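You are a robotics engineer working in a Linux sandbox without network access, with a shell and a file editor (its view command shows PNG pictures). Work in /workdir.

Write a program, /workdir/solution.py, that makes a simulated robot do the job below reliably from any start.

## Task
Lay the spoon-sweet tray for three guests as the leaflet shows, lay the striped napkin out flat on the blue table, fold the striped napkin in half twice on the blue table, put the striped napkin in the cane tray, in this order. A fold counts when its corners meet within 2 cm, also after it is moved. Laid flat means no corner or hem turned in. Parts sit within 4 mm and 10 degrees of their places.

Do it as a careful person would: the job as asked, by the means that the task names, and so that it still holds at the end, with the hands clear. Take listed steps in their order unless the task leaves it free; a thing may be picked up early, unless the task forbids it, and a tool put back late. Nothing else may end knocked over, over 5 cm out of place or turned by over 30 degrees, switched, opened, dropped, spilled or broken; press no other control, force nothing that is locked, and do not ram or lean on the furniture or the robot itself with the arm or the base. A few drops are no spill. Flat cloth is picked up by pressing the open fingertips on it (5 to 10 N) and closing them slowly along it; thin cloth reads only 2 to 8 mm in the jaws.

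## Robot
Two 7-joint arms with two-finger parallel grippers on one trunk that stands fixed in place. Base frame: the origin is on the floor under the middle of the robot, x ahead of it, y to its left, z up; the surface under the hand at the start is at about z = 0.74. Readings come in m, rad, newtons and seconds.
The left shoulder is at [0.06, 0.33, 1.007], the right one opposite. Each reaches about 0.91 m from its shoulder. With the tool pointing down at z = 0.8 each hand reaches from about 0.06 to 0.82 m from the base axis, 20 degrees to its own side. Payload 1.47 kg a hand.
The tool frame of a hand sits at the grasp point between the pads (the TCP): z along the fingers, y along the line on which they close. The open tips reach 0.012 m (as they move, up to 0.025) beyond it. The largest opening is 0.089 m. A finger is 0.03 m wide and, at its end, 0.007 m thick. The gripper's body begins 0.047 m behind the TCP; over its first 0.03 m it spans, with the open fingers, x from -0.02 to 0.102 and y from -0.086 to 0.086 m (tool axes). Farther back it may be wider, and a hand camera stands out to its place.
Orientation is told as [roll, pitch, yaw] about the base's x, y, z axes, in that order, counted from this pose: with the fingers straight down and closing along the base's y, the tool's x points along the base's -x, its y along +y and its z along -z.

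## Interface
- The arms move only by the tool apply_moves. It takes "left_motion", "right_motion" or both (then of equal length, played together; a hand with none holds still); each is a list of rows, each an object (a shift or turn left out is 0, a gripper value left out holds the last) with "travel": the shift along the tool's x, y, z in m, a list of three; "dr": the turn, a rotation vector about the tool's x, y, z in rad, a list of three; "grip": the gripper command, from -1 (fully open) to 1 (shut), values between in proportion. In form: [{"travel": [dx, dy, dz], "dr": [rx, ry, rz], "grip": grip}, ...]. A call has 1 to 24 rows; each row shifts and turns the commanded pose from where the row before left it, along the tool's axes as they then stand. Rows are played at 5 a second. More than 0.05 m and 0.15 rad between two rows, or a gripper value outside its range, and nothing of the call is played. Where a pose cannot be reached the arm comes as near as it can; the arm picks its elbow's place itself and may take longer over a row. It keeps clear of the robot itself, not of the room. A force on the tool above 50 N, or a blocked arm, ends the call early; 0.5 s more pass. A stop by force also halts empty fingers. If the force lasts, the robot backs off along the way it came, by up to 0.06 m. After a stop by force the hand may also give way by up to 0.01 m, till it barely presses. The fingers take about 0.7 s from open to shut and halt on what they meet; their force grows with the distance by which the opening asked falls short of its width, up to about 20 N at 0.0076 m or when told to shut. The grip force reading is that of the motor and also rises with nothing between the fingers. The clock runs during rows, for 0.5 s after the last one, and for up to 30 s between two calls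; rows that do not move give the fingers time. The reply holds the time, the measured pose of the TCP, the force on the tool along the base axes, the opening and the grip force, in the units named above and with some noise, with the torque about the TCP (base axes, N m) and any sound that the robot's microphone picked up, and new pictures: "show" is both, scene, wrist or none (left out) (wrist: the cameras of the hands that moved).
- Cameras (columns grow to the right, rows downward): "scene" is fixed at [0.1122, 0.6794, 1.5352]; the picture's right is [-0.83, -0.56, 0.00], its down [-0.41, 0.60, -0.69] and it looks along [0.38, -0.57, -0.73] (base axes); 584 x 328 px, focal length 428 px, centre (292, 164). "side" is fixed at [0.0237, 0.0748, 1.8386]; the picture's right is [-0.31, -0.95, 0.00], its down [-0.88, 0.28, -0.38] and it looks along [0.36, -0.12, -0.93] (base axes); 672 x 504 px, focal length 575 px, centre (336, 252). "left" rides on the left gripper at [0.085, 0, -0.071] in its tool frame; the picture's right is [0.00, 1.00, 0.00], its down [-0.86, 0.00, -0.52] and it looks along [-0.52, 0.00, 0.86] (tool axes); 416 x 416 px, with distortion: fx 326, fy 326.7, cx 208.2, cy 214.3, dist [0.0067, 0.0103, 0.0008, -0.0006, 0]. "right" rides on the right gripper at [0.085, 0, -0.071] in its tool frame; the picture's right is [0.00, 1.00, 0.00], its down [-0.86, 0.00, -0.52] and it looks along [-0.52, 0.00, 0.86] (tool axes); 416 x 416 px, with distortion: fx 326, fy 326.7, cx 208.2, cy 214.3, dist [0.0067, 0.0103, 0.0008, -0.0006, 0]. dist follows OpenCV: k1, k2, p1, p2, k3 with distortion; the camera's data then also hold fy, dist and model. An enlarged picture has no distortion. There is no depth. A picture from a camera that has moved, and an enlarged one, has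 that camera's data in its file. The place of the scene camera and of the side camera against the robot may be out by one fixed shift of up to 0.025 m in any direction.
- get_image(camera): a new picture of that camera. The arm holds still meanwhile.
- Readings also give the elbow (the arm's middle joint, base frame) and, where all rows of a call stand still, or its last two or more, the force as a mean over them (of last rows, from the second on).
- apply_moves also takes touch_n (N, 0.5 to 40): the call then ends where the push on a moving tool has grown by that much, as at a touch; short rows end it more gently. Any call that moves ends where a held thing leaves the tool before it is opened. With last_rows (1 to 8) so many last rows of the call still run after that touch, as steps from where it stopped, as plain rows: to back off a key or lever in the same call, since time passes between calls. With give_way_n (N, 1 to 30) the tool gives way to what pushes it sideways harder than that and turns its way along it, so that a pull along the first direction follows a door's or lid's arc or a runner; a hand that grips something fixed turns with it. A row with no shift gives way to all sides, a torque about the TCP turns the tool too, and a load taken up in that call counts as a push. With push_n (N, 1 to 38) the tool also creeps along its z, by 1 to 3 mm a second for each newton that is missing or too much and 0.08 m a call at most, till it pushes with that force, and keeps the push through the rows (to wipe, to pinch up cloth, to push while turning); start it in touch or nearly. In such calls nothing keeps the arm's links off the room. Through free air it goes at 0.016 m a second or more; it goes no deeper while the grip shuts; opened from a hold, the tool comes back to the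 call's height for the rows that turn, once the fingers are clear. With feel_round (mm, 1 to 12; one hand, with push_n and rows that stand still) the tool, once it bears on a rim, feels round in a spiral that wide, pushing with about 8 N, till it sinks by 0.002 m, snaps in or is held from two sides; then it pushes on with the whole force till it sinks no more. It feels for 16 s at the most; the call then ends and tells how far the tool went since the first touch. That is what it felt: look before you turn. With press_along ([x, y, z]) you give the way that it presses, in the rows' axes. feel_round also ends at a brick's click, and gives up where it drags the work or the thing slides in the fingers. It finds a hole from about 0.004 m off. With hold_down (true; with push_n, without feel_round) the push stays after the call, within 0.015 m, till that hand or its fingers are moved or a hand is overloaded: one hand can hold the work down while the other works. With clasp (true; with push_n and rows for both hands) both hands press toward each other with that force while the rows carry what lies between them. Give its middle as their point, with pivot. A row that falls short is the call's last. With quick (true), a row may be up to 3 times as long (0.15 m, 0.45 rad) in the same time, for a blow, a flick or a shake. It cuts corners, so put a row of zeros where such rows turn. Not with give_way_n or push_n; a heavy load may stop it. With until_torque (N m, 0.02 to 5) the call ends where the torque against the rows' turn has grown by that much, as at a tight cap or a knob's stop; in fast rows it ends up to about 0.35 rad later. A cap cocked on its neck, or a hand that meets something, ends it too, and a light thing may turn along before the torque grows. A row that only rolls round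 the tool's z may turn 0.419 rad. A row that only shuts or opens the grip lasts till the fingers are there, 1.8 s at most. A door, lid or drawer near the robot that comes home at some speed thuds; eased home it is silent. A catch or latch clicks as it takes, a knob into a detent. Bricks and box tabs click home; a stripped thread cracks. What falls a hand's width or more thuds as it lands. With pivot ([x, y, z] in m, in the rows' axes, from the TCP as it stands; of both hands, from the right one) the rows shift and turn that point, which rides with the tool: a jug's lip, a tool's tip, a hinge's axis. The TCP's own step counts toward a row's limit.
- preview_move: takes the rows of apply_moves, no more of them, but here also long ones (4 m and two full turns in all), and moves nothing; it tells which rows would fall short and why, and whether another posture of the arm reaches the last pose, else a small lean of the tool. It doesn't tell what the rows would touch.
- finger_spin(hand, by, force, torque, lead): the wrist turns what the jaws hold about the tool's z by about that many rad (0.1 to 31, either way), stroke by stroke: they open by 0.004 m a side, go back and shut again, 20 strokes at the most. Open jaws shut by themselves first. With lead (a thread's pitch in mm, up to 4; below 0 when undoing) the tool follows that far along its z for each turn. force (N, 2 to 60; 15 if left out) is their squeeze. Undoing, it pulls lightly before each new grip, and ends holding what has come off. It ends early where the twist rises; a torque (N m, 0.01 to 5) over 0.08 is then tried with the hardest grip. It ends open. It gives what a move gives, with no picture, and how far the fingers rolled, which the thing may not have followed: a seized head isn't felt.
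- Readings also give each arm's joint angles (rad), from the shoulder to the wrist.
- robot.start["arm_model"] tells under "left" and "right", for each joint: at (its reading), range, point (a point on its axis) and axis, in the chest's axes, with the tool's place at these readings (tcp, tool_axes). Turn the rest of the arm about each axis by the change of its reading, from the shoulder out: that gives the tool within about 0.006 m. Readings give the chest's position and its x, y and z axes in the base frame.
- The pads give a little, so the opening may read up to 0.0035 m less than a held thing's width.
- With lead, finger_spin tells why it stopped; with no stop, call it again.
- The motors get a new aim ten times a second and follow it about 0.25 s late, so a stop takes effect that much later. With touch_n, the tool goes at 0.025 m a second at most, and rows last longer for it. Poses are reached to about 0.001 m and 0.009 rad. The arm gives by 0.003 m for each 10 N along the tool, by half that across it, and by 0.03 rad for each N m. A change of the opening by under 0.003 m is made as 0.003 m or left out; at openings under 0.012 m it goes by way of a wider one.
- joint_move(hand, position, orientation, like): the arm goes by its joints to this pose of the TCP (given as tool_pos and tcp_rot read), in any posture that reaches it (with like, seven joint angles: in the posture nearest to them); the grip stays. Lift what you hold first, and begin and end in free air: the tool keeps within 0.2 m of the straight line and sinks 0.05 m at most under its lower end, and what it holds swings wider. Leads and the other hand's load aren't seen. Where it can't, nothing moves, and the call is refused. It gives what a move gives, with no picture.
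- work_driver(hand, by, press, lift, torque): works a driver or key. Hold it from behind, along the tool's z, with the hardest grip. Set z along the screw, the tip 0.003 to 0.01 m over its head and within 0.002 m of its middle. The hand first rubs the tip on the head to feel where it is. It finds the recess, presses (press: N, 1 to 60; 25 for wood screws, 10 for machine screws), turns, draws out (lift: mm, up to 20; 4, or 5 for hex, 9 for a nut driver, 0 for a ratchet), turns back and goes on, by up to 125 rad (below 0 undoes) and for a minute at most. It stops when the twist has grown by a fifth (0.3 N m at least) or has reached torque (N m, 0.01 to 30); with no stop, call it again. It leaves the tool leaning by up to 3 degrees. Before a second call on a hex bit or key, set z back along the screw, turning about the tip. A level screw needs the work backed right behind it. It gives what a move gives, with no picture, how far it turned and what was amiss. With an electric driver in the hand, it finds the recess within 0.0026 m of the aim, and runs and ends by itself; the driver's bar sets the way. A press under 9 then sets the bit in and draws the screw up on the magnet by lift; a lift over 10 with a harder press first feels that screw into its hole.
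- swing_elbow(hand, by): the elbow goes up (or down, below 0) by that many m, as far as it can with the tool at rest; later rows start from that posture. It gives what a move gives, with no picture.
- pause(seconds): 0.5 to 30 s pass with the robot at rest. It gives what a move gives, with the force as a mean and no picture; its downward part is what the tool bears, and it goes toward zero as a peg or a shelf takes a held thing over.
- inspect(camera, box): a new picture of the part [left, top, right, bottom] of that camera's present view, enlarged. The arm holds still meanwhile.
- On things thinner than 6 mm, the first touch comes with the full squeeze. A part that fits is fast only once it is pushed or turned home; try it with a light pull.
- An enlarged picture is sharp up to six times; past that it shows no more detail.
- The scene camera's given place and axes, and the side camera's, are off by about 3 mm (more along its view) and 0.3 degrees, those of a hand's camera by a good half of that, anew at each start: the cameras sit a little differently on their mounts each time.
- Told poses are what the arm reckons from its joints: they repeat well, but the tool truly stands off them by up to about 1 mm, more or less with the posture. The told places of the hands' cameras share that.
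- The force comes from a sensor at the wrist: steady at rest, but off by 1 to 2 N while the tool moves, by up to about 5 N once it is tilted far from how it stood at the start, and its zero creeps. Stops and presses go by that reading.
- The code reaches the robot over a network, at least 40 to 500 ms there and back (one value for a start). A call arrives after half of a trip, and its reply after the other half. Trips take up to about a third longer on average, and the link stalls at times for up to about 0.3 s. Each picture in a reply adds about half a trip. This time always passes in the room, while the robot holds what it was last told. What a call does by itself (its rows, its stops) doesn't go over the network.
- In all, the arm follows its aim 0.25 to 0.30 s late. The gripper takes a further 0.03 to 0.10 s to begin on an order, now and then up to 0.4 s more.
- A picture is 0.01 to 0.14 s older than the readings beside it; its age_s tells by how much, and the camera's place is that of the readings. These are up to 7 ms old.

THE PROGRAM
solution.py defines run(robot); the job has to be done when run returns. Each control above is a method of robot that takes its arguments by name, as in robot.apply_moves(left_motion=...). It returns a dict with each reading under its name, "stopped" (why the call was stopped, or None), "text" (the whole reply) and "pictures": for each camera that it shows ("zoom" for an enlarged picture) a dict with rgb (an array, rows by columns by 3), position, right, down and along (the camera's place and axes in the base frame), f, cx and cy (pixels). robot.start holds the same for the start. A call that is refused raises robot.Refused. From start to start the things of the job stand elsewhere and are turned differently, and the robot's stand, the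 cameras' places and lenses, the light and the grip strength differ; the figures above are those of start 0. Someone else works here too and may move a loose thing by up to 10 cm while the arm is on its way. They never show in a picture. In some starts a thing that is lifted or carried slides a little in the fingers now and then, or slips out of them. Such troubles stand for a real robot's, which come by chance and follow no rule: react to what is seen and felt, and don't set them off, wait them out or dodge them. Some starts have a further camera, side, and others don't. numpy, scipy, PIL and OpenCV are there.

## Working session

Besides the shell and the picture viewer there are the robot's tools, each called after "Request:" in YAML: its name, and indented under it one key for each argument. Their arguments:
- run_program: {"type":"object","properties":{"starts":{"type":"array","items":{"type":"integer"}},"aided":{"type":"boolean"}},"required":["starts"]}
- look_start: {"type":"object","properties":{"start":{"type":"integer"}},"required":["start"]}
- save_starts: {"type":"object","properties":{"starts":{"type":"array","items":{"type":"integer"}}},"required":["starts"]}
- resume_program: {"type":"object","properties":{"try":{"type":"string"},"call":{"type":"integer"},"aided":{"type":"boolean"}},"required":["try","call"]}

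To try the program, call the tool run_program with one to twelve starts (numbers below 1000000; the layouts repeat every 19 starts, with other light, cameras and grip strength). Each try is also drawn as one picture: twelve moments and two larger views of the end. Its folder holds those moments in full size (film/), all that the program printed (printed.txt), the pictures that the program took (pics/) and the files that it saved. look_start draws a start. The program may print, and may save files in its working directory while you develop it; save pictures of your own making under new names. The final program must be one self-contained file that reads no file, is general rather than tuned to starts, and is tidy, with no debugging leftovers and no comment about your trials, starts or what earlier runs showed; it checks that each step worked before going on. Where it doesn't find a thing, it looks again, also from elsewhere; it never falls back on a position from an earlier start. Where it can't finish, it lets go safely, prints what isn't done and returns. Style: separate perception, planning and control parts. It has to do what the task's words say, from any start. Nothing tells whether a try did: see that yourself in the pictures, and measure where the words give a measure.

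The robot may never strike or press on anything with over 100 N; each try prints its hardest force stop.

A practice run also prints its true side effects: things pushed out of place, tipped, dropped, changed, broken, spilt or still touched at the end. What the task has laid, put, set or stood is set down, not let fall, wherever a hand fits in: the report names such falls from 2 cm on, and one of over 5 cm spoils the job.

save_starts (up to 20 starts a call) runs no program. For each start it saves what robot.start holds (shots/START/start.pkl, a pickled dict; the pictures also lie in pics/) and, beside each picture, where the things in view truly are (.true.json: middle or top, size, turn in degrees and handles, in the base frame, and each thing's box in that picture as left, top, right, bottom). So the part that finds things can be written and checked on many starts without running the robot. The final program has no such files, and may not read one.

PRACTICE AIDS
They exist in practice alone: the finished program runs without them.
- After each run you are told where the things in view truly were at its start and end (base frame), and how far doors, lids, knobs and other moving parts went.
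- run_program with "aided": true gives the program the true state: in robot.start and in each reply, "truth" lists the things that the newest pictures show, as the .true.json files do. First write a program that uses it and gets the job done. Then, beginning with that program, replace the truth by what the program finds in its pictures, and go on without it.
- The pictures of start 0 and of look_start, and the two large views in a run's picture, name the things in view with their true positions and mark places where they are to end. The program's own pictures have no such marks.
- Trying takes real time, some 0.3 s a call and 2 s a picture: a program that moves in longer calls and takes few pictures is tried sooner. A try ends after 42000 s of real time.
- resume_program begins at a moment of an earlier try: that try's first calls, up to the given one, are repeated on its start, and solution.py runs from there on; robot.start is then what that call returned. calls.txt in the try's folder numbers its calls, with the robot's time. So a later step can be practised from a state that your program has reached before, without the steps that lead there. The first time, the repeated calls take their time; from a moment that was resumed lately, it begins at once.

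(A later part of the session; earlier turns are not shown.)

```bash
cd /workdir; cat dev/ed.py; grep -n "def hems_of" -A8 dev/old/v35/p3b_napkin.py; grep -h "out of reach" runs/045_start239/log.txt | cut -c1-330 | sed -n '1,4p;12,14p'; grep -h SITE runs/045*/log.txt; sed -n 1,68p dev/p3_planning.py
```

```text
def sub(f,a,b,n=1):
    f='/workdir/dev/'+f; s=open(f).read(); assert s.count(a)>=1,(f,a); open(f,'w').write(s.replace(a,b) if n==0 else s.replace(a,b,n))
def cut(f,a,b,new):
    f='/workdir/dev/'+f; s=open(f).read(); i=s.index(a); j=s.index(b,i) if b else len(s); open(f,'w').write(s[:i]+new+s[j:])
P1,P2,P2B,P3,P3B,P4,P5,P6,P9=['/workdir/dev/'+f for f in 'p1_geometry.py p2_perception.py p2b_napkin.py p3_planning.py p3b_napkin.py p4_control.py p5_tray.py p6_napkin.py p9_run.py'.split()]
def rep(f,a,b):
    s=open(f).read(); assert s.count(a)==1,(f,a,s.count(a)); open(f,'w').write(s.replace(a,b))
def between(f,a,b,new):
    s=open(f).read(); i=s.index(a); j=s.index(b,i) if b else len(s); open(f,'w').write(s[:i]+new+s[j:])
264:def hems_of(cloth):
265-    """The sides of a four-cornered outline, each both ways round."""
266-    corners = cloth.corners()
267-    return [Line.between(corners[k], corners[k - step]) for k in range(4) for step in (1, 3)]
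268-
269-
270-def plan_turning(cloth, hems, site, table, solids):
271-    """Both hands let the napkin hang by one of these hems, lay its lower part down on its face,
272-    and the rest back over that."""
  #19 t34/25 raise_elbow<survey R P(0.3735 -0.4480 h0.3706 y2.78 l0.34,-0.13) F[-0.2,-0.4,0.0] w0.0887 g0 right hand out of reach, appro..right hand out of reach, approached as far as the arm can: row 1
  #362 t724/910 trace<spread<flatten L P(0.2778 -0.2313 h0.2330 y2.20 l-0.00,0.00) F[0.0,0.7,-0.9] w0.0019 g27 R P(0.3826 -0.4025 h0.2439 y2.18 l0.00,0.00) F[-0.4,-1.1,0.0] w0.0037 g4 left hand out of reach, approa.. row 9 (row 9: the arm would meet the other arm; short by 0.014 m and 0.017 rad)
  #363 t726/920 trace<spread<flatten L P(0.2713 -0.2343 h0.2423 y2.18 l0.00,0.01) F[-0.4,0.7,-1.0] w0.0019 g28 R P(0.3853 -0.4029 h0.2458 y2.18 l-0.00,-0.01) F[-0.3,-1.2,0.0] w0.0037 g3 left hand out of reach, approa..n: row 2 (row 2: the arm would meet the other arm; short by 0.003 m and 0.0 rad)
  #364 t728/928 trace<spread<flatten L P(0.2402 -0.2475 h0.2593 y2.13 l-0.00,-0.00) F[-0.1,0.8,-0.6] w0.0019 g28 R P(0.3303 -0.4279 h0.2615 y2.11 l0.01,-0.00) F[-0.1,-0.6,-0.1] w0.0037 g3 left hand out of reach, approa.. row 2 (row 2: the arm would meet the other arm; short by 0.013 m and 0.017 rad)
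  #764 t1883/3836 trace<spread<flatten L P(0.2295 -0.2520 h0.2584 y2.08 l-0.01,0.00) F[-0.2,1.1,-0.8] w0.0025 g6 R P(0.3257 -0.4831 h0.2653 y2.07 l0.00,0.00) F[0.2,-0.5,-0.2] w0.0019 g28 left hand out of reach, approa..n: row 1 (row 1: the arm would meet the other arm; short by 0.027 m and 0.0 rad)
  #766 t1888/3853 trace<spread<flatten L P(0.2165 -0.2529 h0.2623 y2.08 l-0.00,0.00) F[-0.1,0.8,-0.8] w0.0025 g7 R P(0.3285 -0.4867 h0.2667 y2.08 l-0.00,-0.01) F[0.2,0.0,0.0] w0.0019 g29 left hand out of reach, approa..n: row 1 (row 1: the arm would meet the other arm; short by 0.014 m and 0.0 rad)
  #793 t1956/4001 trace<spread<flatten L P(0.2287 -0.2474 h0.2585 y2.07 l-0.00,0.00) F[-0.1,1.4,-0.9] w0.0025 g4 R P(0.3298 -0.4859 h0.2649 y2.08 l-0.01,0.00) F[0.0,0.0,-0.1] w0.0019 g28 left hand out of reach, approa.. row 12 (row 12: the arm would meet the other arm; short by 0.028 m and 0.0 rad)
SITE [ 0.484 -0.156] -0.0
SITE [ 0.448 -0.24 ] 0.5
SITE [ 0.496 -0.192] 0.1
SITE [ 0.428 -0.272] 0.55
SITE [ 0.416 -0.292] 0.5
SITE [ 0.48 -0.16] 0.35
SITE [ 0.408 -0.304] 0.5
SITE [ 0.536 -0.296] 0.65
SITE [ 0.488 -0.32 ] 0.6
SITE [ 0.448 -0.24 ] 0.5
SITE [ 0.484 -0.144] -0.0
SITE [ 0.488 -0.072] 0.15


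# ======================================================================================
# Planning
# ======================================================================================

PARKED = {"left": Pose([0.25, 0.62, 1.10], 4.1), "right": Pose([0.25, -0.62, 1.10], 2.2)}
SURVEY_SPOTS = {"left": [(0.38, 0.32), (0.38, 0.08), (0.62, 0.08), (0.84, 0.14), (0.62, 0.32), (0.62, 0.55), (0.38, 0.55)],
                "right": [(0.38, -0.45), (0.62, -0.45), (0.62, -0.18), (0.38, -0.18)]}
TILTS = (0.0, -0.2, 0.2, -0.4, 0.4, -0.55)
TILT_COST = 5.0


@dataclass
class Grip:
    """How a kind is held: its width, the room left on each side before and after, and how high the fingertips are."""
    width: float
    room_before: float
    room_after: float
    tips_at: float

    def opening(self, room):
        return self.width + 2 * room

    def holds(self, opening):
        return abs(opening - self.width + 0.0015) < 0.004


GRIPS = {"jar": Grip(0.049, 0.008, 0.004, 0.032), "glass": Grip(0.0475, 0.008, 0.004, 0.047),
         "dish": Grip(0.058, 0.007, 0.003, 0.018), "fork": Grip(0.0105, 0.01, 0.007, 0.072)}


def hand_points(opening):
    """Points on the outside of fingers, gripper, camera and wrist, in the tool's frame."""
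    tip = tip_length(opening)
    points = [(x, side * min(opening / 2 + out, 0.086), tip - back) for side in (-1, 1) for x in (-0.015, 0, 0.015)
              for out, back in ((0, 0), (0.007, 0), (0.013, 0.01), (0.013, 0.025), (0.014, 0.04),
                                (0.022, 0.052), (0.034, 0.064), (0.048, 0.078))]
    points += [(x, y, -0.047) for x in (-0.022, 0, 0.022) for y in np.linspace(-0.05, 0.05, 5)]
    points += [(x, y, z) for x, z in ((-0.046, -0.07), (0.068, -0.06), (0.09, -0.052), (0.103, -0.075))
               for y in (-0.018, 0, 0.018)]
    points += [(*(0.055 * heading(angle)), z) for angle in np.arange(8) * np.pi / 4 for z in (-0.11, -0.17, -0.24)]
    return np.array(points)


def clearance(poses, body, solids):
    """For each pose, the least distance from points that ride with the tool to the solids."""
    points = np.array([pose.p + body @ pose.R.T for pose in poses])
    least = np.full(len(poses), 1.0)
    for solid in solids:
        if solid.gap(np.array([pose.xy for pose in poses])).min() > 0.2:
            continue
        gap, over = solid.gap(points), points[..., 2] - TABLE_Z - solid.lift - solid.kind.height
        apart = np.hypot(np.maximum(gap, 0), np.maximum(over, 0)) + np.minimum(np.maximum(gap, over), 0)
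        least = np.minimum(least, apart.min(1))
    return least


def apart_from(solids, thing):
    """The solids without the thing itself, what it stands on, and the forks in its row."""
    return [solid for solid in solids if solid.gap(thing.xy) > (0.05 if solid.kind is thing.kind is FORK else 0)]


def room_alone(hand, pose):
    """The margin of a pose that one hand takes while the other is parked."""
    margin = reach_margin(hand, pose)
    return min(margin, arms_apart({**PARKED, hand: pose})) if margin > 0 and SIDE[hand] * pose.p[1] < 0 else margin
```

```bash
cd /workdir; sed -n 95,167p dev/p1_geometry.py; sed -n 68,154p dev/p3_planning.py; cat dev/p5_tray.py
```

```text
    def moved(self, xy=(0.0, 0.0), up=0.0):
        return self.at(self.p + [xy[0], xy[1], up])

    def at_height(self, height):
        return self.at(lifted(self.p, height))

    def mix(self, other, t):
        return Pose(self.p + (other.p - self.p) * t, self.yaw + (other.yaw - self.yaw) * t,
                    self.lean + (other.lean - self.lean) * t)


def arm_links(hand, pose):
    """With the elbow up: the wrist's place from the shoulder, and the ways of the forearm and of the link after it."""
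    z = pose.R[:, 2]
    flange = pose.p - 0.247 * z - SHOULDER[hand]
    out = unit([flange[0], flange[1], 0.0])
    link = unit(out - (out @ z) * z)
    for _ in range(4):
        wrist = flange - 0.076 * link
        span = np.linalg.norm(wrist)
        ahead = wrist / span
        upward = unit(UP - ahead[2] * ahead)
        dip = np.arccos(np.clip((0.3512 ** 2 + span ** 2 - 0.2977 ** 2) / (2 * 0.3512 * span), -1, 1)) + 0.2225
        forearm = np.cos(dip) * ahead - np.sin(dip) * upward
        link = unit(forearm - (forearm @ z) * z)
    return wrist, forearm, link


def arm_posture(hand, pose):
    """The distance from shoulder to wrist, the wrist's bend, and the tool's turn on the wrist."""
    wrist, forearm, link = arm_links(hand, pose)
    bend = np.arccos(np.clip(forearm @ pose.R[:, 2], -1, 1)) * np.sign(link[:2] @ wrist[:2])
    turn = np.arctan2(link @ -pose.R[:, 1], link @ -pose.R[:, 0]) % (2 * np.pi)
    return np.linalg.norm(wrist), bend, turn


def arms_apart(poses):
    """The room between the two arms, from the shoulders to the hands' cameras."""
    points, radii = [], np.array([0.115, 0.1, 0.09] + [0.055] * 7 + [0.05, 0.045, 0.025])
    for hand in HANDS:
        pose, (wrist, forearm, _) = poses[hand], arm_links(hand, poses[hand])
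        points.append(np.vstack([SHOULDER[hand] + np.outer((0.0, 0.33, 0.66), wrist - 0.28 * forearm),
                                 SHOULDER[hand] + wrist - np.outer((0.28, 0.21, 0.14, 0.07, 0.0), forearm),
                                 pose.p - np.outer((0.247, 0.18, 0.12, 0.07), pose.R[:, 2]), pose.p + pose.R @ CAMERA_AT]))
    return (np.linalg.norm(points[0][:, None] - points[1], axis=-1) - radii[:, None] - radii).min()


def reach_margin(hand, pose):
    """Positive where the arm takes the pose with room to spare; roughly in metres."""
    span, bend, turn = arm_posture(hand, pose)
    return min(0.638 - span, span - 0.165, 0.1 * (bend - 0.2), 0.1 * (np.pi - 0.35 - abs(turn - np.pi)))


def wound(hand, pose):
    """The same pose, with its yaw counted on the branch that the wrist's last joint can follow."""
    ahead = bearing(pose.p - 0.2 * pose.R[:, 2] - SHOULDER[hand])
    near = ahead + arm_posture(hand, pose)[2]
    return Pose(pose.p, near + wrap(pose.yaw - near), pose.lean)


def viewing_pose(target, distance, yaw, slant, row=0.0):
    """The tool pose whose camera sees a point from that distance, `slant` off the vertical toward `yaw`,
    `row` rad above the picture's middle."""
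    pose = Pose([0, 0, 0], yaw, heading(yaw) * (slant + row - CAMERA_PITCH))
    sight = np.append(heading(yaw) * np.sin(slant), -np.cos(slant))
    return pose.at(np.asarray(target, float) - distance * sight - pose.R @ CAMERA_AT)


def tip_length(opening):
    """How far the fingertips reach beyond the TCP."""
    return float(np.interp(opening, [0.0, 0.02, 0.04, 0.05, 0.062, 0.075, MAX_OPENING],
                           [0.0248, 0.025, 0.024, 0.0228, 0.0208, 0.0175, 0.012]))


def grasp_pose(thing, yaw, tilt):
    grip = GRIPS[thing.kind.name]
    rise = (tip_length(grip.width) if abs(tilt) < 0.3 or grip.tips_at < 0.02 else 0.018) * np.cos(tilt)
    rise += 0.015 * abs(np.sin(tilt)) * (grip.tips_at < 0.02)
    return Pose(lifted(thing.xy, thing.lift + grip.tips_at + rise), yaw, heading(yaw) * tilt)


def best_grasp(hand, thing, tilt, room, solids):
    """The cheapest way to have the open jaws around a thing, and its cost."""
    yaws = thing.yaw + np.arange(0, 2 * np.pi, np.pi if thing.kind is FORK else np.pi / 36)
    poses = [grasp_pose(thing, yaw, tilt) for yaw in yaws]
    reach = np.array([min(room_alone(hand, pose), room_alone(hand, pose.moved(up=0.11))) for pose in poses])
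    clear = clearance(poses, hand_points(GRIPS[thing.kind.name].opening(room)), apart_from(solids, thing))
    twist = np.array([abs(arm_posture(hand, pose)[2] - np.pi) for pose in poses])
    in_row = [solid.xy - thing.xy for solid in solids if solid.kind is thing.kind is FORK and dist(solid.xy, thing.xy) < 0.06]
    hidden = np.array([any(offset @ heading(yaw) < -0.01 for offset in in_row) for yaw in yaws])
    cost = (2e4 * np.maximum(0.015 - clear, 0) ** 2 + 50 * (clear < 0.001) + 40 * np.maximum(0.03 - reach, 0)
            + 1000 * (reach < 0) + 0.1 * twist + TILT_COST * abs(tilt) + 2 * hidden)
    return poses[cost.argmin()], cost.min()


@dataclass
class Transfer:
    hand: str
    tilt: float
    pick: Pose
    place: Pose
    cost: float


def plan_transfer(part, goal, solids, hands=HANDS):
    """Chooses the hand, its tilt, and how it stands at a part and at the part's goal."""
    grip, plans = GRIPS[part.kind.name], []
    for tilt in TILTS:
        if plans and min(plan.cost for plan in plans) < 2 * TILT_COST * abs(tilt):
            continue
        for hand in hands:
            pick, pick_cost = best_grasp(hand, part, tilt, grip.room_before, solids)
            place, place_cost = best_grasp(hand, goal, tilt, grip.room_after, apart_from(solids, part))
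            plans.append(Transfer(hand, tilt, pick, place, pick_cost + place_cost + 0.3 * (hand == "right")))
    return min(plans, key=lambda plan: plan.cost)


def plan_route(hand, start, goal, body, solids, margin=0.02):
    """Poses that lead up, across and down, no higher than the things in between ask for."""
    goal = wound(hand, goal)
    count = int(max(dist(start.xy, goal.xy) / 0.02, abs(goal.yaw - start.yaw) / 0.2)) + 2
    line = [start.mix(goal, t) for t in np.linspace(0, 1, count)]
    nearest = min(0.26, *(dist(pose.xy, SHOULDER[hand][:2]) for pose in (start, goal)))
    for i, pose in enumerate(line):
        out = pose.xy - SHOULDER[hand][:2]
        line[i] = pose.moved(unit(out) * max(nearest - np.linalg.norm(out), 0))
    height = min(start.height, goal.height)
    while height < 0.36 and clearance([pose.at_height(height) for pose in line], body, solids).min() < margin:
        height += 0.01
    first, last = max(start.height, height), max(goal.height, height)
    across = [line[i].at_height(first + (last - first) * i / (count - 1)) for i in (*range(0, count - 1, 6), count - 1)]
    return across + [goal]


def bare_spot(near, radius, scene):
    """The nearest place on the table with nothing within a radius."""
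    spots = near + patch(*[np.arange(-0.4, 0.4, 0.01)] * 2)
    room = np.min([-scene.table.gap(spots), np.linalg.norm(spots - scene.napkin, axis=1) - 0.14,
                   *(solid.gap(spots) for solid in scene.solids())], 0)
    return spots[(np.linalg.norm(spots - near, axis=1) + 100 * np.maximum(radius - room, 0)).argmin()]


def survey_pose(hand, spot, slant):
    out = spot - SHOULDER[hand][:2]
    return viewing_pose(lifted(spot, 0), 0.47, bearing(out) + np.pi, slant - 2 * max(np.linalg.norm(out) - 0.62, 0), 0.08)


def calibration_poses(hand, tray, solids):
    """Upright poses over the tray, at two heights and turned both ways."""
    out = tray.xy - SHOULDER[hand][:2]
    for radius, low in itertools.product(np.arange(np.clip(np.linalg.norm(out), 0.31, 0.68), 0.3, -0.01), (0.11, 0.15, 0.19)):
        spot = SHOULDER[hand][:2] + unit(out) * radius
        poses = [Pose(lifted(spot, low + rise), bearing(out) + turn * np.pi)
                 for turn, rise in ((0.5, 0.13), (0.5, 0.0), (1.0, 0.0), (1.5, 0.0), (1.5, 0.13))]
        if (min(reach_margin(hand, pose) for pose in poses) > 0.01
                and clearance(poses, hand_points(MAX_OPENING), solids).min() > 0.015):
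            break
    return poses



HOVER = 0.095
SPIRAL = sorted(patch(np.arange(-3, 4) * 0.0015, np.arange(-1, 2) * 0.0016), key=lambda step: np.hypot(step[0], 0.9 * step[1]))
PROBES = SPIRAL[:5] + SPIRAL[:9] + SPIRAL[:13]


@dataclass
class Hold:
    """A part in the jaws: where its foot and its outline are in the tool's frame."""
    part: Thing
    plan: Transfer
    grasp: Pose
    foot: np.ndarray
    outline: np.ndarray


class TrayLayer:
    """Sets the jar, the glasses, the dishes and the forks into the serving tray."""

    def __init__(self, bench):
        self.bench, self.arms, self.scene = bench, bench.arms, bench.scene

    def lay(self):
        for kind in (JAR, GLASS, DISH):
            for place in POCKETS[kind.name]:
                persist(f"a {kind.name} is not in its pocket", self.seat_part, kind, place)
        for slot in self.fork_order():
            persist("a fork is not in the rack", self.stand_fork, slot)

    def fork_order(self):
        """The rack's slots, beginning farthest from the camera, so that no fork hides the next slot."""
        scene = self.scene
        plan = plan_transfer(scene.block_fork(SLOTS[1]), scene.rack_fork(SLOTS[1]), scene.solids())
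        return sorted(SLOTS, key=lambda slot: -scene.rack_fork(slot).xy @ heading(plan.place.yaw))

    def seat_part(self, kind, place):
        scene = self.scene
        parts = [part for part in scene.loose if part.kind is kind]
        if not parts:
            self.bench.survey()
            raise Setback("it is not to be seen")
        part = min(parts, key=lambda part: (part.lift == 0, dist(part.xy, scene.tray.xy)))
        hold = self.pick(part, lambda: part, lambda: scene.seat(kind, place))
        scene.loose.remove(part)
        self.put(hold, lambda: scene.seat(kind, place))
        found = scene.seat(kind, place)
        seen = scene.refresh(self.bench.look(hold.plan.hand), found)
        note('SEATED', kind.name, (found.xy - scene.seat(kind, place).xy) * 1000, seen)
        if seen and (dist(found.xy, scene.seat(kind, place).xy) > 0.004 or kind is DISH and found.score < 0.65):
            scene.loose.append(found)
            raise Setback("it does not sit in it")
        scene.seated.append((kind, place))

    def stand_fork(self, slot):
        scene = self.scene
        if not scene.forks_in_block:
            raise Trouble("a fork is not in the rack: none is left in the block")
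        source = min(scene.forks_in_block, key=lambda slot: (slot == SLOTS[1], scene.block_fork(slot).xy[0]))
        hold = self.pick(scene.block, lambda: scene.block_fork(source), lambda: scene.rack_fork(slot))
        scene.forks_in_block.remove(source)
        self.put(hold, lambda: scene.rack_fork(slot))
        scene.forks_in_rack.append(slot)
        note('RACKED', self.bench.look(hold.plan.hand).hand)

    def hover_over(self, mark, part, goal):
        """Plans a part's transfer and brings the open hand over it, again if a close look shows things moved."""
        bench, scene = self.bench, self.scene
        grip = GRIPS[part().kind.name]
        for _ in range(4):
            plan = plan_transfer(part(), goal(), scene.solids())
            note('PLAN', part().kind.name, plan)
            planned = [thing.xy for thing in scene.standing()]
            bench.take_turn(plan.hand)
            bench.calibrate(plan.hand, scene.tray)
            bench.travel(plan.hand, plan.pick.moved(up=HOVER), grip.opening(grip.room_before))
            view = bench.look(plan.hand)
            if not scene.refresh(view, mark):
                bench.survey()
                raise Setback("it is not where it was")
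            for thing in scene.loose:
                if thing is not mark and dist(thing.xy, mark.xy) < 0.15 and view.sees(thing.corners()) > 0.8:
                    scene.refresh(view, thing)
            if max(dist(xy, thing.xy) for xy, thing in zip(planned, scene.standing())) < 0.012:
                return plan
        raise Setback("it is never found where it was last seen")

    def pick(self, mark, part, goal):
        """Grips a part, whose place follows from the `mark`; `part` and `goal` tell where they are now."""
        arms, plan = self.arms, self.hover_over(mark, part, goal)
        part, hand = part(), plan.hand
        grip = GRIPS[part.kind.name]
        yaw = plan.pick.yaw + (wrap(part.yaw - plan.pick.yaw, np.pi) if part.kind is FORK else 0)
        grasp = grasp_pose(part, yaw, plan.tilt)
        above = grasp.moved(up=part.kind.height - grip.tips_at + 0.006)
        arms.go(hand, above)
        arms.settle(hand, above, tolerance=0.001)
        if arms.go(hand, grasp, touch_n=8) != "done":
            arms.go(hand, grasp.moved(up=HOVER))
            raise Setback("the fingers met something")
        arms.settle(hand, grasp)
        arms.set_opening([hand], max(grip.width - 0.009, 0), rows=5)
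        if not grip.holds(arms.opening(hand)):
            self.let_go(hand, grip.opening(grip.room_before))
            raise Setback("the jaws missed it")
        grasp = arms.pose(hand)
        return Hold(part, plan, grasp, (lifted(part.xy, part.lift) - grasp.p) @ grasp.R * [1, 0, 1],
                    (part.corners() - grasp.p) @ grasp.R)

    def let_go(self, hand, opening):
        arms = self.arms
        arms.set_opening([hand], opening, rows=4)
        arms.go(hand, arms.pose(hand).moved(up=0.04), speed=0.08)
        arms.go(hand, arms.pose(hand).moved(up=HOVER - 0.04))

    def in_hand(self, hold):
        """The held part as it stands now."""
        pose = self.arms.pose(hold.plan.hand)
        foot = pose.p + pose.R @ hold.foot
        return Thing(hold.part.kind, foot[:2], pose.yaw, foot[2] - TABLE_Z)

    def check_hold(self, hold):
        """Gives up a part that has left the jaws, and sets one back that has slid far in them."""
        hand = hold.plan.hand
        if not GRIPS[hold.part.kind.name].holds(self.arms.opening(hand)):
            self.arms.rest()
            if self.arms.squeeze(hand) > 4:
                self.put_back(hold)
            self.bench.survey()
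            raise Setback("it slipped in the fingers")

    def held_over(self, hold, goal, height, offset=(0.0, 0.0)):
        """The pose that holds a part's foot at a height over its goal, offset along the tool's level axes."""
        yaw = hold.plan.place.yaw + (wrap(goal.yaw - hold.plan.place.yaw, np.pi) if goal.kind is FORK else 0)
        pose = Pose([0, 0, 0], yaw, heading(yaw) * hold.plan.tilt)
        return pose.at(lifted(goal.xy + turn2(yaw) @ offset, height) - pose.R @ hold.foot)

    def sight_tines(self, hold):
        """Holds a fork over the bare table to see where its foot is, since it turns easily between the pads."""
        hand, pose = hold.plan.hand, self.arms.pose(hold.plan.hand)
        sight = pose.R @ (hold.foot - CAMERA_AT)
        to_table = pose.R @ hold.foot - 0.13 * sight / sight[2]
        spot = bare_spot(pose.xy + to_table[:2], 0.06, self.scene)
        for ahead in (0.0, 0.025, -0.025):
            self.bench.travel(hand, pose.at(lifted(spot + (ahead, 0.0), 0) - to_table), load=hold.outline)
            self.check_hold(hold)
            foot = fork_foot(self.bench.look(hand), hold.foot)
            if foot is not None:
                hold.foot = foot * (1, 0.4, 1)
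                break
        note('TINES', hold.foot * 1000)

    def aim(self, hold, goal, rim):
        """Holds a part over its goal as a close look shows it; looks from higher up if the tray is not there."""
        bench, scene, hand = self.bench, self.scene, hold.plan.hand
        if hold.part.kind is FORK:
            self.sight_tines(hold)
        for rise in (0.13, 0.2, None):
            bench.travel(hand, self.held_over(hold, goal(), rim + 0.06), load=hold.outline)
            self.check_hold(hold)
            landmark = scene.rack() if goal().kind is FORK else Thing(POCKET[goal().kind.name], goal().xy)
            if scene.align_tray(bench.look(hand), landmark, self.in_hand(hold)) or not rise:
                return
            bench.travel(hand, self.held_over(hold, goal(), rim + rise), load=hold.outline)
            scene.refresh(bench.look(hand), scene.tray, [self.in_hand(hold)], least_shift=0.008)

    def probe(self, hold, start, lowest):
        """Lowers a part from a pose until it touches. Gives its foot's height then, or None without a touch."""
        arms, hand = self.arms, hold.plan.hand
        touched = arms.go(hand, start, touch_n=5) != "done"
        if not touched:
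            arms.settle(hand, start, hold.foot)
            down = lowest - self.in_hand(hold).lift
            touched = arms.go(hand, arms.pose(hand).moved(up=down), speed=0.007, touch_n=3) != "done"
        return self.in_hand(hold).lift if touched else None

    def put(self, hold, goal):
        """Carries a part to its goal and lowers it, at places round about while it meets the rim.
        A part may have slid in the jaws, so a step between two touches tells the floor as well as its height does."""
        arms, hand, grip = self.arms, hold.plan.hand, GRIPS[hold.part.kind.name]
        rim, floor = RACK_TOP if hold.part.kind is FORK else CORK_TOP, goal().lift
        arms.go(hand, arms.pose(hand).moved(up=0.045), speed=0.08)
        self.check_hold(hold)
        offsets, touches, clear = list(PROBES), [], rim + 0.012
        for count in range(len(PROBES)):
            offset = offsets.pop(0)
            if not touches or not offset.any() and (hold.part.kind is FORK or count == 5):
                self.aim(hold, goal, rim)
            depth = self.probe(hold, self.held_over(hold, goal(), clear, offset), floor - 0.005)
            note('DOWN', hold.part.kind.name, count, offset * 1000, depth or 0.0)
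            self.check_hold(hold)
            if depth is None or depth > rim + 0.018:
                arms.go(hand, arms.pose(hand).moved(up=0.03), speed=0.05)
                offsets, touches = list(PROBES), []
                continue
            if depth < 0.4 * rim + 0.6 * floor or any((rim - floor) / 2 < other - depth < rim - floor + 0.003 for other, _ in touches):
                return self.let_go(hand, grip.opening(grip.room_after))
            if hold.part.kind is FORK and len(touches) > 1 and all(abs(other - depth) < 0.0015 for other, _ in touches[:2]):
                hold.foot[2], depth, touches = hold.foot[2] + depth - rim, rim, [(rim, offset)]
            lower = [spot for other, spot in touches if depth - other > (rim - floor) / 2]
            offsets = lower[:1] + offsets
            touches = [(depth, offset)] + ([] if lower else touches)
            clear = depth + 0.004 + (rim - floor) * (depth < floor + 0.018)
            arms.go(hand, arms.pose(hand).moved(up=clear - depth), speed=0.05)
        self.put_back(hold)
        self.bench.survey()
        raise Setback("it does not go in")

    def put_back(self, hold):
        """Sets a part down where it was taken from."""
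        part, hand, grip = hold.part, hold.plan.hand, GRIPS[hold.part.kind.name]
        self.arms.go(hand, self.arms.pose(hand).moved(up=0.04), speed=0.08)
        self.bench.travel(hand, hold.grasp.moved(up=0.06), load=hold.outline + (0, 0, 0.04))
        self.probe(hold, hold.grasp.moved(up=0.035), part.lift - 0.005)
        self.let_go(hand, grip.opening(grip.room_after))
        if part.kind is FORK:
            self.scene.forks_in_block.insert(0, min(SLOTS, key=lambda slot: dist(self.scene.block.outward(slot), part.xy)))
```

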